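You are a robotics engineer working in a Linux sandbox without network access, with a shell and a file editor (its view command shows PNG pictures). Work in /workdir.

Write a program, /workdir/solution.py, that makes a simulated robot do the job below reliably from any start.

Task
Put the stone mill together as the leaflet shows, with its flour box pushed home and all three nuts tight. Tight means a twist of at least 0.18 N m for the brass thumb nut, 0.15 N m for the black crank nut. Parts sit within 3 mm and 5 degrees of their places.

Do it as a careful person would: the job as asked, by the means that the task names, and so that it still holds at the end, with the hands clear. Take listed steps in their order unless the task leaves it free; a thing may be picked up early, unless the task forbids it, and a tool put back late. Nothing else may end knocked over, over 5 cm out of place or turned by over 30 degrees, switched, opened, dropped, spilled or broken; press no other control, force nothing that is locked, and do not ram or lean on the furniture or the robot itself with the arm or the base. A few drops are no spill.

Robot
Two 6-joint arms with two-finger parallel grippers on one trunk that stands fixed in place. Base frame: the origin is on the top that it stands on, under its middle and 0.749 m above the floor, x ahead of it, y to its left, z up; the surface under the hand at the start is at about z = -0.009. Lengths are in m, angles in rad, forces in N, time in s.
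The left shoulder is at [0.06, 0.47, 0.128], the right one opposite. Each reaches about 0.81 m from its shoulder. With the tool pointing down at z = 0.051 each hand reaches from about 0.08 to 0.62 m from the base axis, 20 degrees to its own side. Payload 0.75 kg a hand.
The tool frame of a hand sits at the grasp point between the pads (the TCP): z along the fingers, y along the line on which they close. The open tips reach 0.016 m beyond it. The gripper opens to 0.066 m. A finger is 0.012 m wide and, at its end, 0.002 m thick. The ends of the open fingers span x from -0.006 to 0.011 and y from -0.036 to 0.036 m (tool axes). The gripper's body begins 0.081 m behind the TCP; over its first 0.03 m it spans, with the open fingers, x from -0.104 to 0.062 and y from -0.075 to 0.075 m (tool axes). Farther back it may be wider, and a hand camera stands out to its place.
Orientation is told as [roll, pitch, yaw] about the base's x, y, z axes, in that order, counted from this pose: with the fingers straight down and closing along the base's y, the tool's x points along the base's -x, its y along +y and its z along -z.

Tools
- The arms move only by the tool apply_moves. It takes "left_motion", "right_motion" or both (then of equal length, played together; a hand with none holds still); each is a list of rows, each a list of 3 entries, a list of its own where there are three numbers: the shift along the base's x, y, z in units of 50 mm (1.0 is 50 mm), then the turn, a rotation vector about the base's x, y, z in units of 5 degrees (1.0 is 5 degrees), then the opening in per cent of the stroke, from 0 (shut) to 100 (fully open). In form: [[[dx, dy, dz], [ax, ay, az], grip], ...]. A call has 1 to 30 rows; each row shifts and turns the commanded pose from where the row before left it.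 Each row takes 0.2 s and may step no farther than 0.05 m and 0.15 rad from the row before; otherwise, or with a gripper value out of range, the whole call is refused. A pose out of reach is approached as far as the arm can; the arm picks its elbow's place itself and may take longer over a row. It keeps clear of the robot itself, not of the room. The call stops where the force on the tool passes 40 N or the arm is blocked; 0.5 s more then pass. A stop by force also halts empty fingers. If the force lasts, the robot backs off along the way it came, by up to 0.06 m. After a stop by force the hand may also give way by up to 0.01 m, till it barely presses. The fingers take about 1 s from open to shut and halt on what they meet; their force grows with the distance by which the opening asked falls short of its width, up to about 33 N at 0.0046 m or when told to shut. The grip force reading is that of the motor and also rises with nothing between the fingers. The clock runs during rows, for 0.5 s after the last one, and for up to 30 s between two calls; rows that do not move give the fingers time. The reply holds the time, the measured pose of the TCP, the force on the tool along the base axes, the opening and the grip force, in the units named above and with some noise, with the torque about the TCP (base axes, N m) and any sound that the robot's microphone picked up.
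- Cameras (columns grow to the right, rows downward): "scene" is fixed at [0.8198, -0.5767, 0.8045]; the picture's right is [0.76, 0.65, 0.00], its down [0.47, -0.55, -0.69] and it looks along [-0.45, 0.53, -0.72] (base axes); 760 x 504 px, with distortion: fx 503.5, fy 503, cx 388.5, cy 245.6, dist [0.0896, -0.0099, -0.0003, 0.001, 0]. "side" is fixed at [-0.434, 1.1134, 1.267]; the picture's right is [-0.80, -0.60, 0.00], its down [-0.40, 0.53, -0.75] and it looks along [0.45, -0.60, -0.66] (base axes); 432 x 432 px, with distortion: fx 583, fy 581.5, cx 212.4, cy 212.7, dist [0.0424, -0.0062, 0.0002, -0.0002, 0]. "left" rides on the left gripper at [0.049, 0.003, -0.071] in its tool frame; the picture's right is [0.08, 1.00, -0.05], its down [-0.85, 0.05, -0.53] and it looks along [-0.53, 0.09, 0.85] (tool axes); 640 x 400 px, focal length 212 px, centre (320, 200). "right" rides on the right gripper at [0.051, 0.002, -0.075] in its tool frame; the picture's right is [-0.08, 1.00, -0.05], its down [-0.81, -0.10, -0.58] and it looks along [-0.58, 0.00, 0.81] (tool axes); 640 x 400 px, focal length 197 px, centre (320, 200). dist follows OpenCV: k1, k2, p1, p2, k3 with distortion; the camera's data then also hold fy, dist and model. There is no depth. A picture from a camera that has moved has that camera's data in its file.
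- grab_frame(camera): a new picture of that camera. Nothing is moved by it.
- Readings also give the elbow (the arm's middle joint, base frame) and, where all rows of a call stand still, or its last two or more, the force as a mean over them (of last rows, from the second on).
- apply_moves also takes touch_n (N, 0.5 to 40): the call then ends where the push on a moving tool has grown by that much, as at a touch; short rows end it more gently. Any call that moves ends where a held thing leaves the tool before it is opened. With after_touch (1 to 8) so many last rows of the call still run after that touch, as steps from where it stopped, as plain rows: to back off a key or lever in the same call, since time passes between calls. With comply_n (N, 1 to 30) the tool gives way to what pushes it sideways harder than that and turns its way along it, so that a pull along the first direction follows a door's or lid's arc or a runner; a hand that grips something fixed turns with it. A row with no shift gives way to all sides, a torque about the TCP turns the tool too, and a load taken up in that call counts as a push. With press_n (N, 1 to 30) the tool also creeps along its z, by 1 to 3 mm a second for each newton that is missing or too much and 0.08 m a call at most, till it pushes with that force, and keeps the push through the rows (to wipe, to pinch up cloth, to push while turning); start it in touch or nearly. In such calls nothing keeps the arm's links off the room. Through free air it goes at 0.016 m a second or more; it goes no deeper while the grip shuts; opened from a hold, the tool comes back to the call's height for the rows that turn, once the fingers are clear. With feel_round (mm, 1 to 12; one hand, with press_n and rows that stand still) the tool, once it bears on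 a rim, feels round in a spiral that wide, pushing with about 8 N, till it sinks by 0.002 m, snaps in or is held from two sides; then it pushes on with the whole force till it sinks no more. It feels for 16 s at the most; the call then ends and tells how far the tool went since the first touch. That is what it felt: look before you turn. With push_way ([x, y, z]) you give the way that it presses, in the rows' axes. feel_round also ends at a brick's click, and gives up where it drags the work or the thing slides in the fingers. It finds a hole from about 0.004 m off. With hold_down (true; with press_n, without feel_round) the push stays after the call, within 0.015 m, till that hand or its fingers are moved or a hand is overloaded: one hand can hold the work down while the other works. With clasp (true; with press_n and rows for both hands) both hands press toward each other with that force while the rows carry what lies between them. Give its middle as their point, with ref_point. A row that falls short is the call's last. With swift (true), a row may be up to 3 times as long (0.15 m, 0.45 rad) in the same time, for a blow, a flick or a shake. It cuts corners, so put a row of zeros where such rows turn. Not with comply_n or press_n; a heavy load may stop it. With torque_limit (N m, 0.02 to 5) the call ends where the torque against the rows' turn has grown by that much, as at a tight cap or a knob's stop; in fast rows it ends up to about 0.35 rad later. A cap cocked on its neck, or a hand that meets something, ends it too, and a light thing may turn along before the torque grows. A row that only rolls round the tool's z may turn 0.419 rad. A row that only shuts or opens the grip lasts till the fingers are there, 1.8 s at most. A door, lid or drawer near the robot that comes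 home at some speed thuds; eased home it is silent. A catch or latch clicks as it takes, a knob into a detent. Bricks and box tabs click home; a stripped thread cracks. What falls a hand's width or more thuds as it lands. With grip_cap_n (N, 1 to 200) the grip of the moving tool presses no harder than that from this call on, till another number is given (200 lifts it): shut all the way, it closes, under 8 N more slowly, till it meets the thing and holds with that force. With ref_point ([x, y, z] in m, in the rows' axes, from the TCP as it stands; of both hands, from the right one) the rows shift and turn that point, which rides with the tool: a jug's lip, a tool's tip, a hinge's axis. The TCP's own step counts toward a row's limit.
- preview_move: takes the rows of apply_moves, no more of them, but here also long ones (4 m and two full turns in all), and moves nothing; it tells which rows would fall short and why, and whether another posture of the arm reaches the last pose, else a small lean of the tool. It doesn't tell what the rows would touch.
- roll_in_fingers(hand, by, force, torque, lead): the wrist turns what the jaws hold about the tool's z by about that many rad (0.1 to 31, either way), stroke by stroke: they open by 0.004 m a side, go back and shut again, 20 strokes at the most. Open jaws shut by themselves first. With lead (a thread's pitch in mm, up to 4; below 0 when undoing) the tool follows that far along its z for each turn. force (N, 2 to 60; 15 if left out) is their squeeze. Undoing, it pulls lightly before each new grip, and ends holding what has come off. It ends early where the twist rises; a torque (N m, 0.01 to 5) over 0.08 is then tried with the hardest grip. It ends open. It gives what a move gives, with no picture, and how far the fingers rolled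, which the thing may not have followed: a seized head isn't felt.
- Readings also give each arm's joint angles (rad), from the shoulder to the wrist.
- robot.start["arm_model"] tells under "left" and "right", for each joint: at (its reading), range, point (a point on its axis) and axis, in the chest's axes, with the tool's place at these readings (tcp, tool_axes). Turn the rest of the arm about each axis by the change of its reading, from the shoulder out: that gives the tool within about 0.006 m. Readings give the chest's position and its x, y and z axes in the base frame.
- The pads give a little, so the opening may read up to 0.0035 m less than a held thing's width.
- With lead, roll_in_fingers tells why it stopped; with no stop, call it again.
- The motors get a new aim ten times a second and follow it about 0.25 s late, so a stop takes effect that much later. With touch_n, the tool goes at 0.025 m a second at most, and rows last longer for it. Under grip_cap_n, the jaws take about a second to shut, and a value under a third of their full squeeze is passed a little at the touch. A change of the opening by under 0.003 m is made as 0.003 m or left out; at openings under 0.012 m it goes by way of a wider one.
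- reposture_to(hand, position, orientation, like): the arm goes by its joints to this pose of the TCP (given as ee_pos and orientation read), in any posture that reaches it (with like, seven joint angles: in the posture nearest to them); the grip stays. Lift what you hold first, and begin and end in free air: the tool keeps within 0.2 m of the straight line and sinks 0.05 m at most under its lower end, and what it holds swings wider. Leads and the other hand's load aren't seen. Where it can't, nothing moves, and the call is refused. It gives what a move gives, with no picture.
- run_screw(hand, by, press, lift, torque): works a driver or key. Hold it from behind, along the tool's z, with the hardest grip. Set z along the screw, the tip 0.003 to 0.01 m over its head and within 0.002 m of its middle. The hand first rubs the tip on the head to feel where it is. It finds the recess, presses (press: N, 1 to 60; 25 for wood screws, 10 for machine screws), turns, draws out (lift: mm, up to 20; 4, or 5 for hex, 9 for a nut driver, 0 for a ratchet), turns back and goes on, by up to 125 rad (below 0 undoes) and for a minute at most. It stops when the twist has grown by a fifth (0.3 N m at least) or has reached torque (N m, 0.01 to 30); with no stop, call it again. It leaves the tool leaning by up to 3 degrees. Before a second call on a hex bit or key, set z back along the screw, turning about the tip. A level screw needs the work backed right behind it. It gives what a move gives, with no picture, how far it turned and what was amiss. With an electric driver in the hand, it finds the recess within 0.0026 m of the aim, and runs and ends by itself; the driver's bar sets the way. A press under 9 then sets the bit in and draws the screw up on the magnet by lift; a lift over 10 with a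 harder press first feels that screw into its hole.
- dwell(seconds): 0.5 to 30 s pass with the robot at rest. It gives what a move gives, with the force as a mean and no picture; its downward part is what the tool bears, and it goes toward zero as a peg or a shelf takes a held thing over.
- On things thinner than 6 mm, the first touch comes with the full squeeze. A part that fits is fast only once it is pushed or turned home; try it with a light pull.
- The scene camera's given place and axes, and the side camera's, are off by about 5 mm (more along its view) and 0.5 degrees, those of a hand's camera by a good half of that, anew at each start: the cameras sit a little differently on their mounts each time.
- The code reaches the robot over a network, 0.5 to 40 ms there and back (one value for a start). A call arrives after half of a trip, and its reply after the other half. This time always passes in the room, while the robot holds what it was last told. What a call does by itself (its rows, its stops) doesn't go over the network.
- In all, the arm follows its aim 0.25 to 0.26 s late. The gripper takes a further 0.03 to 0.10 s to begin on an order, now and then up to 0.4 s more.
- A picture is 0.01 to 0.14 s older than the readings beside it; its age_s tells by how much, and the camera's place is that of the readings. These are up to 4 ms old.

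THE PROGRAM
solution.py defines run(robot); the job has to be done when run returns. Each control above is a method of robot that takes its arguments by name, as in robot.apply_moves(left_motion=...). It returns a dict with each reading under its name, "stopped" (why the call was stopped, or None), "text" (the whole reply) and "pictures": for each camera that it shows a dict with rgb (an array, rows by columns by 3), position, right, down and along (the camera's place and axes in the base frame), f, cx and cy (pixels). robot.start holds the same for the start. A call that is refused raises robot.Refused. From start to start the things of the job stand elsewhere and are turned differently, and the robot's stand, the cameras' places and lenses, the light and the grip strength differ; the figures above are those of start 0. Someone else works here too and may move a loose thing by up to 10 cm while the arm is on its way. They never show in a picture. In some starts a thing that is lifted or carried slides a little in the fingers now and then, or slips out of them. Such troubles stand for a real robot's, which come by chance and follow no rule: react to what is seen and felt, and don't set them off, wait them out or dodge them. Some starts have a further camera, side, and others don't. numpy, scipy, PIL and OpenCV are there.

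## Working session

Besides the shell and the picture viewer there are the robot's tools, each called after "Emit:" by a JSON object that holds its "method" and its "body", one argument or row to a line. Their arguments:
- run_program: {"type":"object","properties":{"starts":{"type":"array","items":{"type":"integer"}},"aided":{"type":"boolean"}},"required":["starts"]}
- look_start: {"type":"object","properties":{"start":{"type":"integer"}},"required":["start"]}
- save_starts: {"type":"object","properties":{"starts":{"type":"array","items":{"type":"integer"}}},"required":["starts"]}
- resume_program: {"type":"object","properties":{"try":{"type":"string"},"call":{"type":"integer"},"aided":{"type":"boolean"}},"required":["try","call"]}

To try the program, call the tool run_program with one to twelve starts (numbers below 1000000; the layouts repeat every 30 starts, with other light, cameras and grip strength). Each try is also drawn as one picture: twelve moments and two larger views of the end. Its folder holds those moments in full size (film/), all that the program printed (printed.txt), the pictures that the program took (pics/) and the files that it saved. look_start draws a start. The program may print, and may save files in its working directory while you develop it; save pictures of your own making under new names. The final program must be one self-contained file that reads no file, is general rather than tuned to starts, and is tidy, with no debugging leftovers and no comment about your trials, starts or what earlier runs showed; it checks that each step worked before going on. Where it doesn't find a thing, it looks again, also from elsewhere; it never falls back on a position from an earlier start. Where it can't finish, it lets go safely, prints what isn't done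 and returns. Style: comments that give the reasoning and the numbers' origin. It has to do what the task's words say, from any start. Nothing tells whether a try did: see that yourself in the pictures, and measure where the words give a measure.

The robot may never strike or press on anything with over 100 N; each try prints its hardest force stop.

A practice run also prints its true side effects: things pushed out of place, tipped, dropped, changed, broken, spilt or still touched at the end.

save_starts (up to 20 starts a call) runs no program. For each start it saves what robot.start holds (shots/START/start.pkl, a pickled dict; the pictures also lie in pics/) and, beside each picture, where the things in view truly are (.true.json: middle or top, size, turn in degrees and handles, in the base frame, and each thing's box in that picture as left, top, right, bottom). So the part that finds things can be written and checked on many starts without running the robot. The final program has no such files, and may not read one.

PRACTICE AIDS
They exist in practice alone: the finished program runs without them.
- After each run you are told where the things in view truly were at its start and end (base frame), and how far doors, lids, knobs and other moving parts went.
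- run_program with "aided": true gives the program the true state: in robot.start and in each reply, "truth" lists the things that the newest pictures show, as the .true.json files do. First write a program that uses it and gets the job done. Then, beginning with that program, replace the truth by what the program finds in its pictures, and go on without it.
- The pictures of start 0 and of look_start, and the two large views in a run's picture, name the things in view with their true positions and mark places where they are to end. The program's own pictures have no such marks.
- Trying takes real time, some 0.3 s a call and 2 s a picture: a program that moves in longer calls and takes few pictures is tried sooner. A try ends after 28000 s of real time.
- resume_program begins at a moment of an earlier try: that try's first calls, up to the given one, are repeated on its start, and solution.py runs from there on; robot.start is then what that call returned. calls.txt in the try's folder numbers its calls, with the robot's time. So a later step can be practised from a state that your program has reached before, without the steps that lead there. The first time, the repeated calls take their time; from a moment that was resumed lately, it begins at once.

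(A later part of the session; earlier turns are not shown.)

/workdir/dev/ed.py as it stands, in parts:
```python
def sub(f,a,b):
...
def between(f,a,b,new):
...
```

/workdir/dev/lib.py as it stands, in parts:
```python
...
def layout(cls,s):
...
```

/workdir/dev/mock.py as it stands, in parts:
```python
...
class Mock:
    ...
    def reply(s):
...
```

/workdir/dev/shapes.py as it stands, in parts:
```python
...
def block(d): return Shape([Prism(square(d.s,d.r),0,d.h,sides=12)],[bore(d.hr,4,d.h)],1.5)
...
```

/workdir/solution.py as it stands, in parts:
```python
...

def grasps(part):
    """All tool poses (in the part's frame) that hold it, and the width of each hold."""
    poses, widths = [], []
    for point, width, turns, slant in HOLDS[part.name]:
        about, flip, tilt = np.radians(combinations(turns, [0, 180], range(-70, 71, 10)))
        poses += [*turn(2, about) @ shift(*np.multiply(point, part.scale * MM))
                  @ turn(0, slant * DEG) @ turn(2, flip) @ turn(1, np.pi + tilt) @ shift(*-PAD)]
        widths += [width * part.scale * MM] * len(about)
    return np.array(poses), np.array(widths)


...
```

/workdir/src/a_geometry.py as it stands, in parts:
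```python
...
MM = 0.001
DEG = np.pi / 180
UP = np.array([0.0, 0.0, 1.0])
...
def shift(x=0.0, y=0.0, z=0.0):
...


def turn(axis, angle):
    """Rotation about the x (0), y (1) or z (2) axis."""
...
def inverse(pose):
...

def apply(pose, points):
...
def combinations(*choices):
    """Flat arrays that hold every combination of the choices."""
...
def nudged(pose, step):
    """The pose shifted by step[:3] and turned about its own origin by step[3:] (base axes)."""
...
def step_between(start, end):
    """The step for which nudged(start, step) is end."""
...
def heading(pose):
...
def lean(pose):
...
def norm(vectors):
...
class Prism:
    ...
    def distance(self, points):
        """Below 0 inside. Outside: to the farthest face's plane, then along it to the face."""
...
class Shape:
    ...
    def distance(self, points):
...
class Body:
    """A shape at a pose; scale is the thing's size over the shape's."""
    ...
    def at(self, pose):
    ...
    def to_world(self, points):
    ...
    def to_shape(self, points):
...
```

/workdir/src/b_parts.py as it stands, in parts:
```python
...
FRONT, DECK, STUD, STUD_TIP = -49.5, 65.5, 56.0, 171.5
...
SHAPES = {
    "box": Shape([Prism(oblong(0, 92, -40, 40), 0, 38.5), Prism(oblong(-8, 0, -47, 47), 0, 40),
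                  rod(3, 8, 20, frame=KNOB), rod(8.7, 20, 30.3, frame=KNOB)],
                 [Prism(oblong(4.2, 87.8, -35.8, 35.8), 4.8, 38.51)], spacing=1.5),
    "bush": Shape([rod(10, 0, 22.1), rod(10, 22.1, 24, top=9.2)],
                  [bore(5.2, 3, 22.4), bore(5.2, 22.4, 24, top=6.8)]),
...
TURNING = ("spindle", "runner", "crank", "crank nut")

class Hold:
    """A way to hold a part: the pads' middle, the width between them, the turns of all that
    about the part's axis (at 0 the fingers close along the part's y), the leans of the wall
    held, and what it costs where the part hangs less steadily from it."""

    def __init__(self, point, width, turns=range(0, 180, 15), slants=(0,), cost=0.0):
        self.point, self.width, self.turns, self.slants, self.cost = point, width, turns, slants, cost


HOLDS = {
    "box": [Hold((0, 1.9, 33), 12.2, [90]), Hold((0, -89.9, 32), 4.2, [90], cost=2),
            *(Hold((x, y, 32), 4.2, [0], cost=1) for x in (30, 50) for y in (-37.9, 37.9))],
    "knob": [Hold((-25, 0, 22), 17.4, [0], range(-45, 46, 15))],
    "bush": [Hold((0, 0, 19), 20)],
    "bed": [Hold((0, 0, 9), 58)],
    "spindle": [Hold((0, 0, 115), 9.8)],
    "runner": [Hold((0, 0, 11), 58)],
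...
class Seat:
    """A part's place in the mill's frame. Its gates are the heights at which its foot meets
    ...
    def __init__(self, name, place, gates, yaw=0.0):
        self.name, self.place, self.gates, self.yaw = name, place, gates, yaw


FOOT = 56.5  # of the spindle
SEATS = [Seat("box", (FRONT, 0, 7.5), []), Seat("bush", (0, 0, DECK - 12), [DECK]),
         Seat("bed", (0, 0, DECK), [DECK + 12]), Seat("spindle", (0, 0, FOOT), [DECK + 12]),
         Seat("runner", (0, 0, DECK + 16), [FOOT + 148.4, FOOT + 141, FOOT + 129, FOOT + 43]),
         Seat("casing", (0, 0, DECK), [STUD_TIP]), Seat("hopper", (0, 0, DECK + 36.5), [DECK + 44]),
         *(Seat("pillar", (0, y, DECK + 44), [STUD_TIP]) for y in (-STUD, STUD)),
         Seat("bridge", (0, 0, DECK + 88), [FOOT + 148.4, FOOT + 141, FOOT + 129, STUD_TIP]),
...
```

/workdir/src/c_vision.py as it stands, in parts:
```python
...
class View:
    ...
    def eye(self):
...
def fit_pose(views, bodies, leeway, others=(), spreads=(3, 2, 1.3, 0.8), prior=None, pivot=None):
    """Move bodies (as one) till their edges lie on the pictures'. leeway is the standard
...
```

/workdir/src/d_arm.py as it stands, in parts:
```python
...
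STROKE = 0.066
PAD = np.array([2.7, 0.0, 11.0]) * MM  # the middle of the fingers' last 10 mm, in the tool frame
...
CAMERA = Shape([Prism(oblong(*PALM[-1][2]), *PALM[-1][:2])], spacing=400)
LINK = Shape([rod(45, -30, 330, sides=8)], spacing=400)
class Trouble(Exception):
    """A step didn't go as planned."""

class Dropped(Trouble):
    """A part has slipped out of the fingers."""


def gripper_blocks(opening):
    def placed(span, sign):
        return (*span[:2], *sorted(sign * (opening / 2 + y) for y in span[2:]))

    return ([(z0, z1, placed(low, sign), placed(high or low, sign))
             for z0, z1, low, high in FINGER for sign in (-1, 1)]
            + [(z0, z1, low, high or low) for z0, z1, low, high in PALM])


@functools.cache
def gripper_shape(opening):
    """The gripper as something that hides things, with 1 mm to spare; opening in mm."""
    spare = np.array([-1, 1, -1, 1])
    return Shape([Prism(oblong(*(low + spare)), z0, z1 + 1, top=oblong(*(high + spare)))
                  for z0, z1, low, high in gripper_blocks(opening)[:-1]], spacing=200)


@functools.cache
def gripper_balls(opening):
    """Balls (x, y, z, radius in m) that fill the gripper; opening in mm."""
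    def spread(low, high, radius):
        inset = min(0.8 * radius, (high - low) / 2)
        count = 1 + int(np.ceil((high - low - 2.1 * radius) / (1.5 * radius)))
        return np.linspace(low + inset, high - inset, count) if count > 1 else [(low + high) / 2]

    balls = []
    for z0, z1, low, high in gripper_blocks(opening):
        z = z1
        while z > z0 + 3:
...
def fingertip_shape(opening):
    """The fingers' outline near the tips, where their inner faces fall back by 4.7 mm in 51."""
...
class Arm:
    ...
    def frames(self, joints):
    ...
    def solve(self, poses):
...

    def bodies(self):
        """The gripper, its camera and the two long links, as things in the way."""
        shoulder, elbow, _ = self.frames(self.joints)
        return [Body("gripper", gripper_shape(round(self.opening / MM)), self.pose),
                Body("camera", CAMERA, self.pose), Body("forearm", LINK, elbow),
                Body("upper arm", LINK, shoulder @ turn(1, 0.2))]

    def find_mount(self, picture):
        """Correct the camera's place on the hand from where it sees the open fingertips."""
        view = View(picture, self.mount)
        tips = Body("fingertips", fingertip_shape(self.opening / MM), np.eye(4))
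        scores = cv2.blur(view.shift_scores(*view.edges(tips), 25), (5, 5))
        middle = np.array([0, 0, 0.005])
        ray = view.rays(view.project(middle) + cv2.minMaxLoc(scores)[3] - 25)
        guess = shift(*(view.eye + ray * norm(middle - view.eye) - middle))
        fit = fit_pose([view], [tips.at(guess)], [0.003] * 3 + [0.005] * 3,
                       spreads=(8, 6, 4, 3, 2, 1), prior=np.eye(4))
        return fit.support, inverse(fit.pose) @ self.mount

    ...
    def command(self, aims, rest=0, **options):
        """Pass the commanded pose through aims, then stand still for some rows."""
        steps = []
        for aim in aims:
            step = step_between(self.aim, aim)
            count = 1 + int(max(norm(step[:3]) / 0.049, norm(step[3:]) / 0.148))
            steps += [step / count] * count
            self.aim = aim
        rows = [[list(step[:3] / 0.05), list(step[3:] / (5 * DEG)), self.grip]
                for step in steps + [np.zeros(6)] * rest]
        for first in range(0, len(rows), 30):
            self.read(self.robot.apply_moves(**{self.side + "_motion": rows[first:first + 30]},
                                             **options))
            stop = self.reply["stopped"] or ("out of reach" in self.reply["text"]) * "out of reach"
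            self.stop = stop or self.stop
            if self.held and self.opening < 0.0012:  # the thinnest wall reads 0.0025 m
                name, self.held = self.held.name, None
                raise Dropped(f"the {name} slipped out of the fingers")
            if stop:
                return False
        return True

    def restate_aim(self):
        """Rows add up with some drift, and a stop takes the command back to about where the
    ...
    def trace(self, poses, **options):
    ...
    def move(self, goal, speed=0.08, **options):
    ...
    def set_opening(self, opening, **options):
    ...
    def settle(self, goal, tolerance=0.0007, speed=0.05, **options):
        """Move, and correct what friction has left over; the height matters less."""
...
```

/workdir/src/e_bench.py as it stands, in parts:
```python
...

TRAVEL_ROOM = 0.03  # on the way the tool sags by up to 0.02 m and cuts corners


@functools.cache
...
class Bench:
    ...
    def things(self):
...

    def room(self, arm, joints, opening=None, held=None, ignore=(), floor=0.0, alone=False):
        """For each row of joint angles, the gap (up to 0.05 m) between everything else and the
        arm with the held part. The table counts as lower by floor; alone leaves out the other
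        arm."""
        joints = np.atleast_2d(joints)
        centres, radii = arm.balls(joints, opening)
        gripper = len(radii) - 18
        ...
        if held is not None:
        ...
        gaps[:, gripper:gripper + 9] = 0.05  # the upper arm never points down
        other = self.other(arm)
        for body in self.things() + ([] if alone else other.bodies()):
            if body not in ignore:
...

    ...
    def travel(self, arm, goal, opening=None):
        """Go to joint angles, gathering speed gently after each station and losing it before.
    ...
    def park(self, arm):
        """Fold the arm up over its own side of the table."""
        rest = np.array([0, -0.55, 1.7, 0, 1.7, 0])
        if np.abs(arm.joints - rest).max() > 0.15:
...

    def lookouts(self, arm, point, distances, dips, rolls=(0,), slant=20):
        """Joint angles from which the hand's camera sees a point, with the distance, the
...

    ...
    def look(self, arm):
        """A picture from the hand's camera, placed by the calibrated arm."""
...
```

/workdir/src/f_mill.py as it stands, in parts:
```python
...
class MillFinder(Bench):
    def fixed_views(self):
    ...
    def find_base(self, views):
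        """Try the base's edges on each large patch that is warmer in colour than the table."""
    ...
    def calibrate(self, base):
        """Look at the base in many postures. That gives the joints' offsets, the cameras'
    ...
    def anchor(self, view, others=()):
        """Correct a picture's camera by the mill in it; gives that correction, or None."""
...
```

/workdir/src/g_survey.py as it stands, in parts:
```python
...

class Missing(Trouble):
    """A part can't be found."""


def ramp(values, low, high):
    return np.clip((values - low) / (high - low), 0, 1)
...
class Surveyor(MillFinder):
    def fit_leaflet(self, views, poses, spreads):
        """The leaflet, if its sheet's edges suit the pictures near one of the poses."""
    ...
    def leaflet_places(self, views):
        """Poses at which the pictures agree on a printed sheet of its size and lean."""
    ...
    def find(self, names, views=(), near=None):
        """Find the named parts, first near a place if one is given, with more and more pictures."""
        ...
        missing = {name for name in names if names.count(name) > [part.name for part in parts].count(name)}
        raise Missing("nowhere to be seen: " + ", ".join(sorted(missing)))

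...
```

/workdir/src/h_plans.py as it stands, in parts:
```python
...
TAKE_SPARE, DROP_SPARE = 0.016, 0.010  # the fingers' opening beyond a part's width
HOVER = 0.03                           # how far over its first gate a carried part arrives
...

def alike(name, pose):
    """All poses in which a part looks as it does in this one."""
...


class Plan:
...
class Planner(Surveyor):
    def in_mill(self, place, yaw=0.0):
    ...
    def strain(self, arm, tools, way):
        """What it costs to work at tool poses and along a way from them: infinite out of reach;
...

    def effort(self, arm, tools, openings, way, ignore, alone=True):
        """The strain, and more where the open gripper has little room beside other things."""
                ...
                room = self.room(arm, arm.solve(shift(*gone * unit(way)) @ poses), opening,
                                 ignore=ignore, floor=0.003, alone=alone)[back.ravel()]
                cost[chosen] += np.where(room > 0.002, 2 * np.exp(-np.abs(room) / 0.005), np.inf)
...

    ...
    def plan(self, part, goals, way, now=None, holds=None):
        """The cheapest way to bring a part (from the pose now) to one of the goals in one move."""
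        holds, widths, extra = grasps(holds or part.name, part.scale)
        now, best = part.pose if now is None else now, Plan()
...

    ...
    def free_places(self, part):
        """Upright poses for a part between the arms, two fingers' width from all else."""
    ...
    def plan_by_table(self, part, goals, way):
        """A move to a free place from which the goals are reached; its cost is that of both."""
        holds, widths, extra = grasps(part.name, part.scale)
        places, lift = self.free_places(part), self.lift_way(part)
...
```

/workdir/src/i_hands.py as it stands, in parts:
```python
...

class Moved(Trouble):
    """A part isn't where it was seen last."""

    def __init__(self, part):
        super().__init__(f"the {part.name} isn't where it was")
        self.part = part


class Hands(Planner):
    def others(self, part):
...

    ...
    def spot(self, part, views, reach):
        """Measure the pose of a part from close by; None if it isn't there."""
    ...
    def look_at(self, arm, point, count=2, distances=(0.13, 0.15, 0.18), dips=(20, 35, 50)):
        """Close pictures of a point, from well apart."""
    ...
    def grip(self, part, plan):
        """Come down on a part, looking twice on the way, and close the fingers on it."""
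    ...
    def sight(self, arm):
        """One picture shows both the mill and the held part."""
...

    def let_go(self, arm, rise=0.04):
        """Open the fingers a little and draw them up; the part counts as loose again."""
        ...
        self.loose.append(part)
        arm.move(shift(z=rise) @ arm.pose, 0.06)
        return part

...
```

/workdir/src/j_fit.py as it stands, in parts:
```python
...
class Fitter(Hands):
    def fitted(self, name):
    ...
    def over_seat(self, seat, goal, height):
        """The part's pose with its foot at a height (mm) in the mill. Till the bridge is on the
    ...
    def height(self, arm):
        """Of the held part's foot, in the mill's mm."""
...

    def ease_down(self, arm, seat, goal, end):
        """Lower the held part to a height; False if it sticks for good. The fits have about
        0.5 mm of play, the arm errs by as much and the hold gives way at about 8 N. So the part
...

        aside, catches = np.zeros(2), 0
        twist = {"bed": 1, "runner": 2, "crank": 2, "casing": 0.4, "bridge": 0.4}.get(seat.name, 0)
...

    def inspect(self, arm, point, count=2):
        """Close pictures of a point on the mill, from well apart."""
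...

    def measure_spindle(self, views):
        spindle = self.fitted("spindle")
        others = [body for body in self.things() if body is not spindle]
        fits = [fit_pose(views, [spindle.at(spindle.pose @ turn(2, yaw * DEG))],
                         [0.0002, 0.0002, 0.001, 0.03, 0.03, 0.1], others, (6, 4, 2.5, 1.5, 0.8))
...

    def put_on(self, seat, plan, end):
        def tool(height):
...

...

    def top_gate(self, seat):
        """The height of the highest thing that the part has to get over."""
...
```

```bash
cd /workdir/dev && python - <<'E'
from ed import *
between('src/b_parts.py','class Hold:','    "bush": [Hold','''class Hold:
    """A way to hold a part: the pads' middle, the width between them, the turns of all that
    about an upright axis (at 0 the fingers close along the part's y), the leans of the wall
    held, and what it costs where the part hangs less steadily from it."""

    def __init__(self, point, width, turns=range(0, 180, 15), slants=(0,), cost=0.0, axis=0.0):
        self.point, self.width, self.turns, self.slants = point, width, turns, slants
        self.cost, self.axis = cost, axis


BY_KNOB = [Hold((-25, 0, 22), 17.4, [0], range(-45, 46, 15))]
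BY_HANDLE = [Hold((0, 0, 39), 23.5, [-15, 0, 15], axis=78)]
HOLDS = {
    "box": [Hold((0, 1.9, 33), 12.2, [90]), Hold((0, -89.9, 32), 4.2, [90], cost=2),
            *(Hold((x, y, 32), 4.2, [0], cost=1) for x in (30, 50) for y in (-37.9, 37.9))],
''')
between('src/b_parts.py','''        self.name, self.place, self.gates, self.yaw = name''','FOOT = 56.5','''        self.name, self.place, self.gates, self.yaw = name, place, gates, yaw
        self.screwed = name.endswith("nut")
        self.rest = gates[0] - 2 if self.screwed else place[2]  # where it comes to lie by itself


''')
sub('src/b_parts.py','Seat("casing", (0, 0, DECK), [STUD_TIP]), Seat("hopper"','Seat("casing", (0, 0, DECK), [STUD_TIP, 158, DECK + 35]),\n         Seat("hopper"')
between('src/h_plans.py','@functools.cache\ndef grasps','def alike','''@functools.cache
def hold_poses(shape, scale, hold):
    about, slant, flip, tilt = np.radians(combinations(hold.turns, hold.slants, [0, 180],
                                                       range(-70, 71, 10)))
    poses = (shift(hold.axis * scale * MM) @ turn(2, about) @ shift(*np.multiply(hold.point, scale * MM))
             @ turn(0, slant) @ turn(2, flip) @ turn(1, np.pi + tilt) @ shift(*-PAD))
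    # Leaning fingers must not cut into a curved wall by more than the pads give.
    fingers = fingertip_shape(hold.width * scale).points[::6] * MM
    return [pose for pose in poses if shape.distance(apply(pose, fingers) / (scale * MM)).min() > -1.7]


def grasps(part, holds=None):
    """All tool poses (in the part's frame) that hold it, with each one's width and cost."""
    found = [(pose, hold.width * part.scale * MM, hold.cost) for hold in holds or HOLDS[part.name]
             for pose in hold_poses(part.shape, part.scale, hold)]
    return map(np.array, zip(*found))


''')
sub('src/h_plans.py','grasps(holds or part.name, part.scale)','grasps(part, holds)')
sub('src/h_plans.py','grasps(part.name, part.scale)','grasps(part)')
sub('src/h_plans.py','way, ignore, alone=True)','way, ignore, other=())')
sub('src/h_plans.py','alone=alone','other=other')
sub('src/e_bench.py','floor=0.0, alone=False)','floor=0.0, other=None)')
sub('src/e_bench.py','''The table counts as lower by floor; alone leaves out the other
        arm."""''','''The table counts as lower by floor; other stands for the other
        arm's bodies where it will be elsewhere by then."""''')
sub('src/e_bench.py','''        other = self.other(arm)
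        for body in self.things() + ([] if alone else other.bodies()):''','''        for body in [*self.things(), *(self.other(arm).bodies() if other is None else other)]:''')
between('src/d_arm.py','    def bodies(self):','    def find_mount','''    def bodies(self, pose=None, opening=None):
        """The gripper, its camera and the two long links, as things in the way."""
        pose = self.pose if pose is None else pose
        shoulder, elbow, _ = self.frames(self.solve(pose))
        return [Body("gripper", gripper_shape(round((opening or self.opening) / MM)), pose),
                Body("camera", CAMERA, pose), Body("forearm", LINK, elbow),
                Body("upper arm", LINK, shoulder @ turn(1, 0.2))]

''')
sub('src/j_fit.py','def ease_down(self, arm, seat, goal, end):','def ease_down(self, arm, seat, goal):')
sub('src/j_fit.py','"""Lower the held part to a height;','"""Lower the held part to its rest;')
sub('src/j_fit.py','aside, catches = np.zeros(2), 0','aside, catches, end = np.zeros(2), 0, seat.rest')
between('src/j_fit.py','    def inspect(self','    def measure_spindle','''    def inspect(self, arm, point):
        views = self.look_at(arm, point)
        for view in views:
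            self.anchor(view)
        return views

''')
between('src/j_fit.py','    def put_on(self','    def top_gate','''    def put_on(self, arm, seat, goal):
        def tool(height):
            return self.over_seat(seat, goal, height) @ inverse(arm.held.pose)

        self.travel(arm, arm.solve(shift(z=HOVER) @ tool(self.top_gate(seat))))
        self.sight(arm)
        arm.move(tool(seat.gates[0] + 12), 0.05)
        self.sight(arm)
        arm.move(tool(seat.gates[0] + 4), 0.03)
        if not self.ease_down(arm, seat, goal) and self.height(arm) > seat.gates[0] - 6:
            arm.move(tool(self.top_gate(seat) + 20), 0.04)
            raise Trouble(f"the {seat.name} doesn't go on")

    def measure_among(self, part, poses, views):
        """Fit a part that lies near one of the poses, most likely the first; give the support."""
        fits = [fit_pose(views, [part.at(pose)], [0.001, 0.001, 0.003, 0.05, 0.05, 0.05],
                         self.others(part), (4, 2.5, 1.5, 0.8)) for pose in poses]
        fit = max(fits, key=lambda fit: fit.support * fit.count / (fit.count + 10) + 0.05 * (fit is fits[0]))
        part.pose = fit.pose
        return fit.support * (fit.count > 30)

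    def rests(self, part, seat):
        """Within the task's 3 mm and 5 degrees; the crank sags by 6 till its nut holds it."""
        x, y, z = self.mill[0].to_shape(part.pose[:3, 3]) - [*seat.place[:2], seat.rest]
        return (np.hypot(x, y) < 3.5 and abs(z) < 2.5 + seat.screwed
                and lean(part.pose) < (10 if seat.name == "crank" or seat.screwed else 4) * DEG)

    def check_seat(self, arm, part, seat, goal):
        """Whether a part that has been let go lies in its seat: at a glance, else from close by."""
        released, home = part.pose, self.over_seat(seat, goal, seat.rest)
        poses = [home, released] + [home @ turn(1, 6 * DEG)] * (seat.name == "crank")
        if (self.rests(part, seat) and self.measure_among(part, poses, [self.sight(arm)]) > 0.5
                and self.rests(part, seat)):
            return True
        part.pose = released
        views = self.inspect(arm, (part.middle + part.at(home).middle) / 2)
        poses += [self.over_seat(seat, goal, z) for z in np.arange(seat.rest + 5, seat.gates[0] + 3, 6)]
        poses += [shift(z=0.006) @ home @ turn(0, tilt * DEG) for tilt in (-7, 7)]
        if self.measure_among(part, poses, views) < 0.33:
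            raise Moved(part)
        return self.rests(part, seat)

    def fit(self, arm, seat, goal):
        """Put the held part in its seat. One that stays up when let go is taken hold of again."""
        self.put_on(arm, seat, goal)
        for _ in range(4):
            part = self.let_go(arm)
            if self.check_seat(arm, part, seat, goal):
                self.loose.remove(part)
                self.mill.append(part if seat.name in ("hopper", *TURNING) or seat.screwed
                                 else part.at(goal))
                return
            plan = self.plan(part, goal[None], 0.01 * UP)
            if plan.arm is None:
                break
            arm = plan.arm
            self.grip(part, plan)
            self.sight(arm)
            arm.move(self.over_seat(seat, goal, self.height(arm) + 4) @ inverse(arm.held.pose), 0.02,
                     touching=True)
            self.sight(arm)
            self.ease_down(arm, seat, goal)
        raise Stuck(f"the {seat.name} is stuck above its seat")

''')
sub('src/j_fit.py','''        others = [body for body in self.things() if body is not spindle]
''','''        others = self.others(spindle)
''')
sub('src/g_survey.py','''class Missing(Trouble):
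    """A part can't be found."""


''','')
sub('src/g_survey.py','raise Missing(','raise Stuck(')
sub('src/d_arm.py','class Dropped(Trouble):','''class Stuck(Exception):
    """The job can't go on."""


class Dropped(Trouble):''')
E
mv ../src/k_nuts.py ../src/l_nuts.py
cat > ../src/k_box.py <<'E'


# ======================================================================================
# The flour box
# ======================================================================================

BOX_OUT = 38  # mm; this far out, the finger behind its front is still clear of the base


class Drawer(Fitter):
    def box_pose(self, out, lift=0.0):
        return self.in_mill((FRONT - out, 0, SEATS[0].rest + lift))

    def box_out(self, pose):
        return FRONT - self.mill[0].to_shape(pose[:3, 3])[0]

    def slide(self, arm, outs, lift):
        """Move the held box in, station by station; False where it falls behind."""
        for out in outs:
            arm.move(self.box_pose(out, lift) @ inverse(arm.held.pose), 0.02, touching=True)
            if self.box_out(arm.pose @ arm.held.pose) > out + 3:
                return False
        return True

    def slide_in(self, arm):
        """The 92 mm long box has 3 mm of play sideways and 3.7 mm in height."""
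        def tool(out, lift):
            return self.box_pose(out, lift) @ inverse(arm.held.pose)

        self.travel(arm, arm.solve(tool(110, 30)))
        for lift in (1.8, 0.5, 3, 1.8):
            self.sight(arm)
            arm.move(tool(106, 6), 0.04)
            self.sight(arm)
            arm.settle(tool(95, lift), 0.0007, 0.02)
            if self.slide(arm, (87, 78, 60, BOX_OUT), 0.7):
                return self.let_go(arm)
        raise Trouble("the box doesn't go in")

    def push_home(self, box):
        """Push it in by its knob, each time aiming farther beyond home, till it is seen there."""
        for beyond in (3, 6, 10, 15):
            plan = self.plan(box, self.box_pose(0)[None], 0.02 * UP, holds=BY_KNOB)
            if plan.arm is None:
                break
            arm = plan.arm
            self.grip(box, plan)
            self.sight(arm)
            self.slide(arm, np.linspace(self.box_out(box.pose), -beyond, 4)[1:], 0)
            box = self.let_go(arm, 0.04 * UP - 0.02 * self.mill[0].pose[:3, 0])
            box.pose = self.box_pose(max(self.box_out(box.pose), 0))
            views = self.inspect(arm, box.to_world([-10, 0, 25]))
            self.measure_among(box, [self.box_pose(out) for out in range(0, BOX_OUT + 9, 3)], views)
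            if self.box_out(box.pose) < 1.5:
                self.loose.remove(box)
                self.mill.append(box)
                return
        raise Stuck("the box doesn't go home")
E
cat > ../src/l_nuts.py <<'E'


# ======================================================================================
# Running the nuts down and tightening them
# ======================================================================================

NUT_TURNS = 6.0    # from a thread's tip to the seat: 7.5 mm of M8, or 5 mm of M5
LIGHT_GRIP = 12    # N; the pads then slip on a seated nut at about 0.2 N m
TIGHT = 0.3        # N m; the task's 0.18 and 0.15, and room for the reading's error
NUT_SPARE = 0.012  # the opening beyond a nut's width, on the way back
CAGE_SPARE = 0.005


class Screwer(Drawer):
    def arc(self, arm, nut, hold, opening, other):
        """The cost and the tool poses of the best stroke that turns a nut clockwise."""
        tools = nut.pose @ turn(2, np.arange(0, -720, -7.5) * DEG) @ hold
        under = self.fitted("bridge")
        costs = self.effort(arm, shift(z=-0.007) @ tools, opening + 0.008, 0.01 * UP, [nut, under], other)
        jerks = np.abs(np.diff(arm.solve(tools), axis=0)).max(1) > 0.4
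        best = np.inf, tools[:0]
        for first, count in itertools.product(range(48), range(6, 42)):
            run = slice(first, first + count)
            cost = costs[run].max() + 40 / count
            if cost < best[0] and not jerks[run][:-1].any():
                best = cost, tools[run]
        return best

    def best_stroke(self, nut, arms, other=()):
        hold, = HOLDS[nut.name]
        poses = (shift(*np.multiply(hold.point, self.scale * MM))
                 @ turn(1, np.pi + np.radians(range(-60, 61, 10))) @ shift(*-PAD))
        opening = hold.width * self.scale * MM + NUT_SPARE
        return min(((*self.arc(arm, nut, pose, opening, other), arm) for arm in arms for pose in poses),
                   key=lambda stroke: stroke[0])

    def plan_cage(self, nut):
        """A hold round the crank's handle for one hand, and a stroke for the other one."""
        crank = self.fitted("crank")
        level = shift(*crank.pose[:3, 3]) @ turn(2, heading(crank.pose))
        holds, (width, *_), _ = grasps(crank, BY_HANDLE)
        tools, options = shift(z=-0.003) @ level @ holds, []
        for helper in self.arms:
            costs = self.effort(helper, tools, width + TAKE_SPARE, 0.03 * UP, [crank])
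            outward = np.round(np.degrees(np.arcsin(-holds[:, 0, 2])), -1)
            for tilt, flip in itertools.product(range(30, 71, 10), (-1, 1)):
                k = np.argmin(np.where((outward == tilt) & (flip * holds[:, 2, 0] > 0), costs, np.inf))
                if np.isfinite(costs[k]):
                    # The helper counts as 12 mm nearer: the robot keeps its two hands apart.
                    near = helper.bodies(shift(*-0.012 * level[:3, 0]) @ tools[k], width + CAGE_SPARE)
                    cost, *stroke = self.best_stroke(nut, [self.other(helper)], near)
                    options.append((cost + costs[k] / 3, Plan(0, helper, holds[k], width), stroke))
        return min(options, key=lambda option: option[0], default=(np.inf, None, None))

    def cage(self, plan):
        """Put the fingers loosely round the handle: it can't go round, but it can come level."""
        arm, crank = plan.arm, self.fitted("crank")
        self.park(self.other(arm))
        self.travel(arm, arm.solve(crank.pose @ plan.grasp @ shift(z=-0.035)), plan.width + 0.03)
        self.spot(crank, [self.sight(arm)], 0.01)
        tool = shift(z=-0.003) @ shift(*crank.pose[:3, 3]) @ turn(2, heading(crank.pose)) @ plan.grasp
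        arm.settle(tool @ shift(z=0.003), 0.0015, 0.03)
        arm.set_opening(plan.width + CAGE_SPARE)

    def twist(self, arm):
        """The torque on a nut. Of all joints the wrist's roll has the least friction, and it
        feels the share that lies along the tool."""
        along = arm.told_pose[:3, 2]
        return np.dot(arm.reply[arm.side + "_ft_torque"], along) / along[2]

    def pull_tight(self, arm, tools):
        """Turn on in small steps; True once the twist has reached TIGHT beyond friction."""
        arm.trace([tools[0]], touching=True)
        slackest = min(self.twist(arm) + 0.05, 0.06)
        for count, (start, end) in enumerate(zip(tools, tools[1:])):
            for tool in (nudged(start, step_between(start, end) / 2), end):
                arm.trace([tool], touching=True)
                twist = self.twist(arm) - slackest
                if twist > TIGHT:
                    return True
            if count >= 3 and twist < 0.08:
                break
        return False

    def screw(self, arm, tools, nut, seat):
        """Run a nut down with a light grip, stroke by stroke, and pull it tight with a hard one."""
        opening = HOLDS[nut.name][0].width * self.scale * MM + NUT_SPARE
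        way = (nut.pose - self.in_mill(seat.place))[2, 3]
        self.travel(arm, arm.solve(shift(z=0.025) @ tools[0]), opening)
        self.sight(arm)
        turns, next_try, tight = 0.0, NUT_TURNS + 0.2, False
        while not tight and turns < 2 * NUT_TURNS:
            stroke = shift(z=-way * min(turns / NUT_TURNS, 1)) @ tools
            arm.settle(stroke[0], 0.0012)
            if turns < next_try:
                arm.set_opening(0, grip_cap_n=LIGHT_GRIP)
                if not arm.trace(stroke[1:], touching=True, torque_limit=0.1 if turns > NUT_TURNS - 2 else 0.5):
                    next_try = turns
            else:
                arm.set_opening(0, grip_cap_n=200)
                tight, next_try = self.pull_tight(arm, stroke), turns + 0.5
            arm.set_opening(opening, grip_cap_n=200)
            reached = np.argmin(norm(arm.solve(stroke) - arm.joints))
            turns += max(reached, 1) / 48
            if not tight:
                arm.trace(stroke[reached::-1])
                arm.restate_aim()
        arm.move(shift(z=0.03) @ arm.pose, 0.05)
        nut.pose = shift(z=-way) @ nut.pose
        return tight

    def tighten(self, seat):
        nut = self.mill[-1]
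        nut.pose = self.over_seat(seat, self.in_mill(seat.place), self.mill[0].to_shape(nut.pose[:3, 3])[2])
        if seat.name == "crank nut":  # the spindle turns freely, so the crank has to be held
            cost, cage, (tools, arm) = self.plan_cage(nut)
        else:
            (cost, tools, arm), cage = self.best_stroke(nut, self.arms), None
        if not np.isfinite(cost):
            raise Stuck(f"the {seat.name} can't be reached for turning")
        self.cage(cage) if cage else self.park(self.other(arm))
        tight = self.screw(arm, tools, nut, seat)
        if cage:
            self.park(arm)
            arm = cage.arm
            arm.set_opening(cage.width + 0.025)
            arm.move(arm.pose @ shift(z=-0.035), 0.04)
        views = self.inspect(arm, nut.middle)
        self.measure_among(nut, shift(z=np.array([0, 0.003, 0.006])) @ nut.pose, views)
        if not tight or self.mill[0].to_shape(nut.pose[:3, 3])[2] > seat.place[2] + 2.5:
            raise Trouble(f"the {seat.name} isn't tight")
E
cat > ../src/m_job.py <<'E'


# ======================================================================================
# The job
# ======================================================================================

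class Job(Screwer):
    def __init__(self, robot):
        super().__init__(robot)
        self.todo = list(SEATS)

    def get_bearings(self):
        """Find the leaflet's stand and the base, calibrate, then find the loose parts."""
        views, self.unseen = [], 0.15  # the spindle in its block
        for arm in self.arms:
            for swing in (1.0, 1.8, 0.2):  # folded up like this, the arms pass over everything
                self.travel(arm, PARKED + np.eye(6)[0] * swing * arm.mirror)
                views.append(self.look(arm))
            self.park(arm)
        fixed = self.fixed_views()
        self.loose = self.fit_leaflet(views + fixed, self.leaflet_places(views + fixed), (12, 8, 6))
        for base in self.find_base(fixed)[:2] or self.find_base(views)[:2]:
            if views := self.calibrate(base):
                break
        else:
            raise Stuck("the mill's base is nowhere to be seen")
        rough = [leaflet.pose for leaflet in self.loose] or self.leaflet_places(views)
        self.loose = self.fit_leaflet(views, rough, (10, 6, 4, 2)) or self.loose
        *_, block = self.find([seat.name for seat in SEATS if seat.name != "spindle"] + ["block"], views)
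        self.loose.append(Body("spindle", SHAPES["spindle"], block.pose @ shift(z=4 * self.scale * MM),
                               self.scale))
        self.unseen = 0.0

    def goals(self, name):
        """The poses to which the next part of that name is carried, and the way it comes by."""
        seat = next(seat for seat in self.todo if seat.name == name)
        if name == "box":
            return self.box_pose(BOX_OUT)[None], -0.075 * self.mill[0].pose[:3, 0]
        rise = (self.top_gate(seat) - seat.place[2]) * self.scale * MM + HOVER
        return alike(name, self.in_mill(seat.place, seat.yaw)), rise * UP

    def shift_aside(self, part, plan=None):
        plan = plan or self.plan_by_table(part, *self.goals(part.name))
        if plan.arm is None:
            return self.make_room(part)
        self.take(part, plan)
        self.set_down(plan.arm, plan.goal)

    def make_room(self, part):
        """Shift the nearest neighbour that can be shifted."""
        for other in sorted(self.loose, key=lambda body: norm(body.middle - part.middle) - body.radius):
            if other is not part and other.name in HOLDS and other.name != "spindle":
                plan = self.plan_by_table(other, *self.goals(other.name))
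                if plan.arm and norm(other.middle - part.middle) < 0.16:
                    return self.shift_aside(other, plan)
        raise Stuck(f"no hand can get at the {part.name}")

    def fetch(self, name):
        """Take up a part in a hold that suits its seat, by way of the table if need be."""
        for _ in range(5):
            plan, part = min(((self.plan(part, *self.goals(name)), part) for part in self.loose
                              if part.name == name), key=lambda found: found[0].cost)
            if plan.cost > 5 and name != "spindle":  # the spindle doesn't stand by itself
                detour = self.plan_by_table(part, *self.goals(name))
                if not detour.cost >= plan.cost - 0.5 or plan.arm is None:
                    self.shift_aside(part, detour)
                    continue
            if plan.arm is None:
                self.make_room(part)
                continue
            if name in ("runner", "bridge", "crank"):
                self.park(self.other(plan.arm))
                self.measure_spindle(self.inspect(plan.arm, self.fitted("spindle").to_world([0, 0, 110])))
            self.take(part, plan)
            return plan
        raise Stuck(f"no hand can bring the {name} to its seat")

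    def put_box_in(self):
        box = next(part for part in self.loose if part.name == "box")
        if norm(box.pose[:3, 3] - self.box_pose(20)[:3, 3]) > 0.04:
            lane = self.lane()
            while blocking := [part for part in self.loose
                               if part.name in HOLDS and part.name not in ("box", "spindle")
                               and lane.distance(part.to_world(part.shape.corners)).min() < 0]:
                self.shift_aside(blocking[0])
            box = self.slide_in(self.fetch("box").arm)
        self.push_home(box)

    def recover(self, trouble):
        """Get back to empty hands and to knowing where everything is."""
        for arm in self.arms:
            if arm.held:
                self.put_away(arm)
        if isinstance(trouble, Moved):
            if trouble.part in self.loose:
                self.loose.remove(trouble.part)
            self.find([trouble.part.name], near=trouble.part.middle * [1, 1, 0])

    def put_away(self, arm):
        """Set a held part down at the handiest free place."""
        places = self.free_places(arm.held)
        places = np.array([alike(arm.held.name, place) for place in places]).reshape(-1, 4, 4)
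        tools = places @ inverse(arm.held.pose)
        few = np.argsort(self.strain(arm, tools, 0.05 * UP) + 5 * norm(tools[:, :3, 3] - arm.pose[:3, 3]))[:300]
        costs = self.effort(arm, tools[few], arm.opening + DROP_SPARE, 0.05 * UP, [])
        self.set_down(arm, places[few[costs.argmin()]])

    def do_step(self, seat):
        trouble = None
        for _ in range(8):
            try:
                self.recover(trouble)
                if len(self.mill) <= SEATS.index(seat) + 1:
                    if seat.name == "box":
                        self.put_box_in()
                    else:
                        plan = self.fetch(seat.name)
                        self.fit(plan.arm, seat, plan.goal)
                if seat.screwed:
                    self.tighten(seat)
                return
            except Trouble as caught:
                trouble = caught
                print(f"Trying again, since {trouble}.")
        raise Stuck(str(trouble))

    def withdraw(self):
        for arm in sorted(self.arms, key=lambda arm: -arm.pose[2, 3]):
            with contextlib.suppress(Trouble):
                if arm.held:
                    self.put_away(arm)
                self.park(arm)

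    def work(self):
        try:
            if not self.mill:
                self.get_bearings()
            while self.todo:
                self.do_step(self.todo[0])
                self.todo.pop(0)
            print("The mill is put together.")
        except (Stuck, Trouble, self.robot.Refused) as reason:
            print(f"Stopped, since {reason}. Not done: {', '.join(seat.name for seat in self.todo)}.")
        self.withdraw()


def run(robot):
    Job(robot).work()
E
python - <<'E'
from ed import *
between('src/i_hands.py','class Moved(Trouble):','class Hands','')
between('src/d_arm.py','class Dropped(Trouble):','def gripper_blocks','''class Moved(Trouble):
    """A part isn't where it was last known to be."""

    def __init__(self, part, how="isn't where it was"):
        super().__init__(f"the {part.name} {how}")
        self.part = part


''')
sub('src/d_arm.py','''                name, self.held = self.held.name, None
                raise Dropped(f"the {name} slipped out of the fingers")''','''                part, self.held = self.held.at(self.pose @ self.held.pose), None
                raise Moved(part, "slipped out of the fingers")''')
sub('src/i_hands.py','def let_go(self, arm, rise=0.04):','def let_go(self, arm, way=0.04 * UP):')
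sub('src/i_hands.py','arm.move(shift(z=rise) @ arm.pose, 0.06)','arm.move(shift(*way) @ arm.pose, 0.06)')
between('src/e_bench.py','''        rest = np.array([0, -0.55''','    def lookouts','''        if np.abs(arm.joints - PARKED).max() > 0.25:
            self.travel(arm, PARKED, None if arm.held else STROKE)

''')
sub('src/e_bench.py','and cuts corners\n','and cuts corners\nPARKED = np.array([0, -0.55, 1.7, 0, 1.7, 0])\n')
E
cat > plantest.py <<'E'
from lib import *
class Dry(Job):
    def take(s,part,plan):
        s.loose.remove(part);s.h=part;s.o.append('%s %s%.1f/%d'%(part.name[:3]+'N'*('nut' in part.name),plan.arm.side[0],plan.cost,round(lean(plan.grasp@turn(0,np.pi))/DEG*np.sign(plan.grasp[2,0])))+(' w%.0f'%(plan.width*1000) if len(HOLDS[part.name])>1 else ''))
    def set_down(s,arm,goal): s.loose.append(s.h.at(goal));s.o[-1]='['+s.o[-1]+']'
    def park(s,a):pass
    def inspect(s,*a):pass
    def measure_spindle(s,v):pass
for n in map(int,sys.argv[1:]):
    J=layout(Dry,n);t=time.time();J.o=[]
    for seat in SEATS:
        try:
            if seat.name=='box':
                lane=J.lane()
                while B:=[p for p in J.loose if p.name in HOLDS and p.name not in('box','spindle') and lane.distance(p.to_world(p.shape.corners)).min()<0]: J.shift_aside(B[0])
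            if any(b.name==seat.name for b in J.loose): J.fetch(seat.name)
            if float(J.o[-1].split()[1][1:].split('/')[0])<4 if '/' in J.o[-1] and '[' not in J.o[-1] else 0: J.o[-1]='.'
        except Stuck as e: J.o.append('STUCK '+seat.name);J.loose=[b for b in J.loose if b.name!=seat.name]
        b=Body(seat.name,SHAPES[seat.name],J.in_mill((*seat.place[:2],seat.rest),seat.yaw),J.scale)
        if seat.name=='box': p=J.plan(b.at(J.box_pose(BOX_OUT)),b.pose[None],.02*UP,holds=BY_KNOB);J.o.append('knob %.1f'%p.cost)
        J.mill.append(b)
        if seat.screwed:
            if seat.name=='thumb nut': c,T,a=J.best_stroke(b,J.arms);x=''
            else: c,p,(T,a)=J.plan_cage(b);x=' cage%d'%(lean(p.grasp@turn(0,np.pi))/DEG*np.sign(p.grasp[2,0]))
            J.o.append('<%s %.1f a%d t%d%s>'%(a.side[0],c,7.5*(len(T)-1),np.sign(T[0,2,0])*round(180-lean(T[0])/DEG),x) if len(T) else '<NONE>')
        J.todo.pop(0)
    print(n,'%.0fs'%(time.time()-t),' '.join(o for o in J.o if o!='.'),flush=True)
E
./par.sh plantest.py $(seq 0 29)
```

```text
0 16s [thuN l3.4/0] [box l4.0/-40 w4] knob 2.3 [bus r4.5/-10] bed r4.2/40 run l4.5/-60 <r 4.6 a127 t-40> <l 2.8 a292 t0> cra r4.5/30 <l 5.1 a135 t-20 cage49>
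1 16s [bus r3.9/0] [thuN r2.9/0] knob 2.4 run r4.3/-50 cas l4.3/30 w24 <r 2.8 a292 t0> <l 4.6 a120 t-30> <l 6.3 a105 t-50 cage-29>
2 17s [bed r3.5/0] [thuN r2.6/0] knob 2.0 bus r4.0/0 cas l4.4/-40 w23 <r 2.6 a292 t0> <r 2.9 a292 t0> <l 7.4 a75 t-50 cage-29>
3 17s [run r3.9/0] knob 2.5 [bus l5.3/30] cas r4.0/20 w23 STUCK bridge <r 3.2 a292 t0> <l 4.6 a120 t-30> <l 6.6 a97 t-50 cage-29>
4 21s knob 2.0 [bed r4.2/-10] <l 2.9 a292 t0> [thuN r3.5/-10] <l 2.5 a285 t0> <l 3.9 a292 t0 cage70>
5 17s [hop l2.4/-6 w4] knob 2.4 run r4.7/-60 cas l4.3/-10 w23 <r 5.0 a112 t-40> thuN r4.5/-50 <l 2.9 a300 t0> cra r4.6/40 <l 5.2 a142 t-20 cage-50>
6 12s knob 2.3 [bus r4.6/-20] run l4.7/-60 pil l4.5/-20 bri r4.8/-50 w29 <l 5.0 a105 t-20> <l 2.8 a285 t0> craN r4.2/-50 <l 5.1 a150 t-20 cage-50>
7 19s [cas l3.3/-10 w6] knob 2.5 bus l4.0/10 [bri l5.7/-20 w24] <r 3.4 a300 t0> <l 2.9 a292 t0> STUCK crank <l 5.2 a157 t-20 cage-50>
8 12s [craN l3.2/0] knob 2.5 run r4.0/-20 <r 3.4 a300 t0> <l 3.0 a300 t0> <l 5.6 a112 t-30 cage29>
9 20s [hop l2.0/-6 w4] box r4.1/-30 w11 knob 1.9 <l 2.9 a292 t0> <l 2.6 a292 t0> cra r4.1/-50 <l 4.0 a285 t0 cage70>
10 17s [bed l4.0/0] knob 2.5 bus r5.1/-50 run r4.2/40 [cas r4.9/-10 w6] cas l4.0/-20 w22 bri r4.2/-50 w26 <r 5.0 a105 t-40> <l 3.0 a292 t0> [cra r4.7/10] <l 5.6 a135 t-20 cage59>
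11 14s [run l4.1/0] [box r3.8/-10 w4] knob 2.3 [bus l3.9/-20] run l4.2/40 <r 5.1 a105 t-40> thuN l4.1/-50 <l 2.8 a292 t0> cra r4.0/-50 <l 5.2 a142 t-20 cage49>
12 18s [cas l2.3/0 w7] knob 1.8 [bus l3.7/-30] [run l5.8/-40] run l4.2/40 [bri r3.9/0 w28] <l 2.8 a285 t0> <l 2.4 a285 t0> <l 3.8 a292 t0 cage70>
13 13s knob 2.1 [bed r5.1/-40] run l4.4/-60 <l 3.5 a300 t0> <l 2.7 a292 t0> cra r4.1/-50 craN r4.8/-60 <l 4.1 a292 t0 cage70>
14 15s [hop l2.7/-6 w5] knob 2.5 [bus l4.8/-30] [bed r4.9/0] bed r4.0/40 run l4.8/40 cas l4.0/30 w25 <r 4.5 a120 t-30> <l 3.6 a300 t0> <l 5.8 a112 t-40 cage49>
15 13s [cas r2.5/0 w7] knob 2.1 <r 2.6 a285 t0> <r 3.3 a300 t0> <l 6.7 a97 t-50 cage-29>
16 21s [run l3.4/0] [bri l3.4/0 w27] [craN l3.0/10] knob 2.3 [bed r4.8/-10] <l 4.9 a120 t-20> [thuN r4.1/-10] <l 2.9 a292 t0> <l 5.2 a142 t-20 cage-50>
17 23s [bed l3.4/0] [box l4.2/50 w4] knob 1.9 <l 2.8 a292 t0> <l 2.7 a292 t0> <l 3.9 a277 t0 cage70>
18 19s [bri l4.8/20 w25] [thuN l3.0/0] knob 2.1 [bus r4.5/-10] [bed r4.3/-10] run l4.4/-60 <l 3.4 a300 t0> <l 2.7 a292 t0> cra r4.8/-50 <l 4.2 a285 t0 cage70>
19 12s [cas l3.3/0 w7] knob 2.5 bus r5.3/-60 bed r4.8/40 run l4.2/-50 pil l4.1/40 <r 4.4 a120 t-30> <l 3.9 a300 t0> <l 5.9 a112 t-40 cage40>
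20 22s [bed l3.0/0] [box r3.6/20 w4] knob 1.4 [bus l3.9/-40] <l 2.4 a292 t0> <l 2.3 a292 t0> <l 3.7 a255 t-10 cage-59>
21 12s [bed l4.4/10] [run l4.6/0] knob 2.5 bus l4.2/-10 run l4.1/-50 cas r4.0/30 w24 <r 4.1 a135 t-20> <l 3.1 a300 t0> <l 5.6 a112 t-40 cage29>
22 14s [bed r3.7/0] knob 2.3 [run r4.7/0] run r4.1/-40 <r 2.8 a292 t0> <l 4.2 a142 t-30> <l 5.9 a112 t-50 cage-29>
23 17s [cas l2.9/0 w6] [pil l3.2/-10] knob 2.3 [bus l4.5/40] bed r4.6/10 <r 4.3 a135 t-30> thuN r4.0/40 <l 2.8 a292 t0> <l 4.3 a300 t0 cage70>
24 31s [hop r2.2/-6 w4] knob 2.1 [cas l5.3/10 w6] STUCK runner cas r4.4/-10 w23 <r 2.8 a292 t0> <r 3.5 a300 t0> <l 8.2 a75 t-50 cage29>
25 18s [bus l3.6/0] [pil l3.0/0] knob 2.2 bri r4.3/-40 w26 <l 3.2 a300 t0> <l 2.7 a292 t0> <l 4.1 a285 t0 cage70>
26 20s [bri l3.2/0 w29] knob 2.2 [bed r4.4/-10] run l4.4/50 STUCK pillar <l 4.4 a127 t-20> [thuN r3.8/0] <l 2.7 a285 t0> [cra r4.1/-10] <l 4.8 a300 t0 cage70>
27 20s [hop l3.0/-6 w5] knob 2.2 [run l4.6/0] cas l4.0/-20 w25 bri r4.4/-50 w29 <l 4.5 a127 t-20> [thuN r4.0/-20] <l 2.8 a285 t0> cra r4.0/40 <l 4.9 a150 t-20 cage49>
28 14s [run l3.7/0] [cas l3.2/0 w6] knob 2.4 [bus r4.8/10] <r 5.2 a105 t-40> [thuN r4.5/-20] <l 3.2 a292 t0> [cra r4.4/0] <l 5.8 a135 t-30 cage59>
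29 14s knob 1.8 cas r4.9/-50 w23 bri r4.9/-50 w27 <l 2.8 a285 t0> thuN l4.9/-60 <l 2.4 a292 t0> cra r4.2/-50 <l 3.8 a285 t0 cage70>
```

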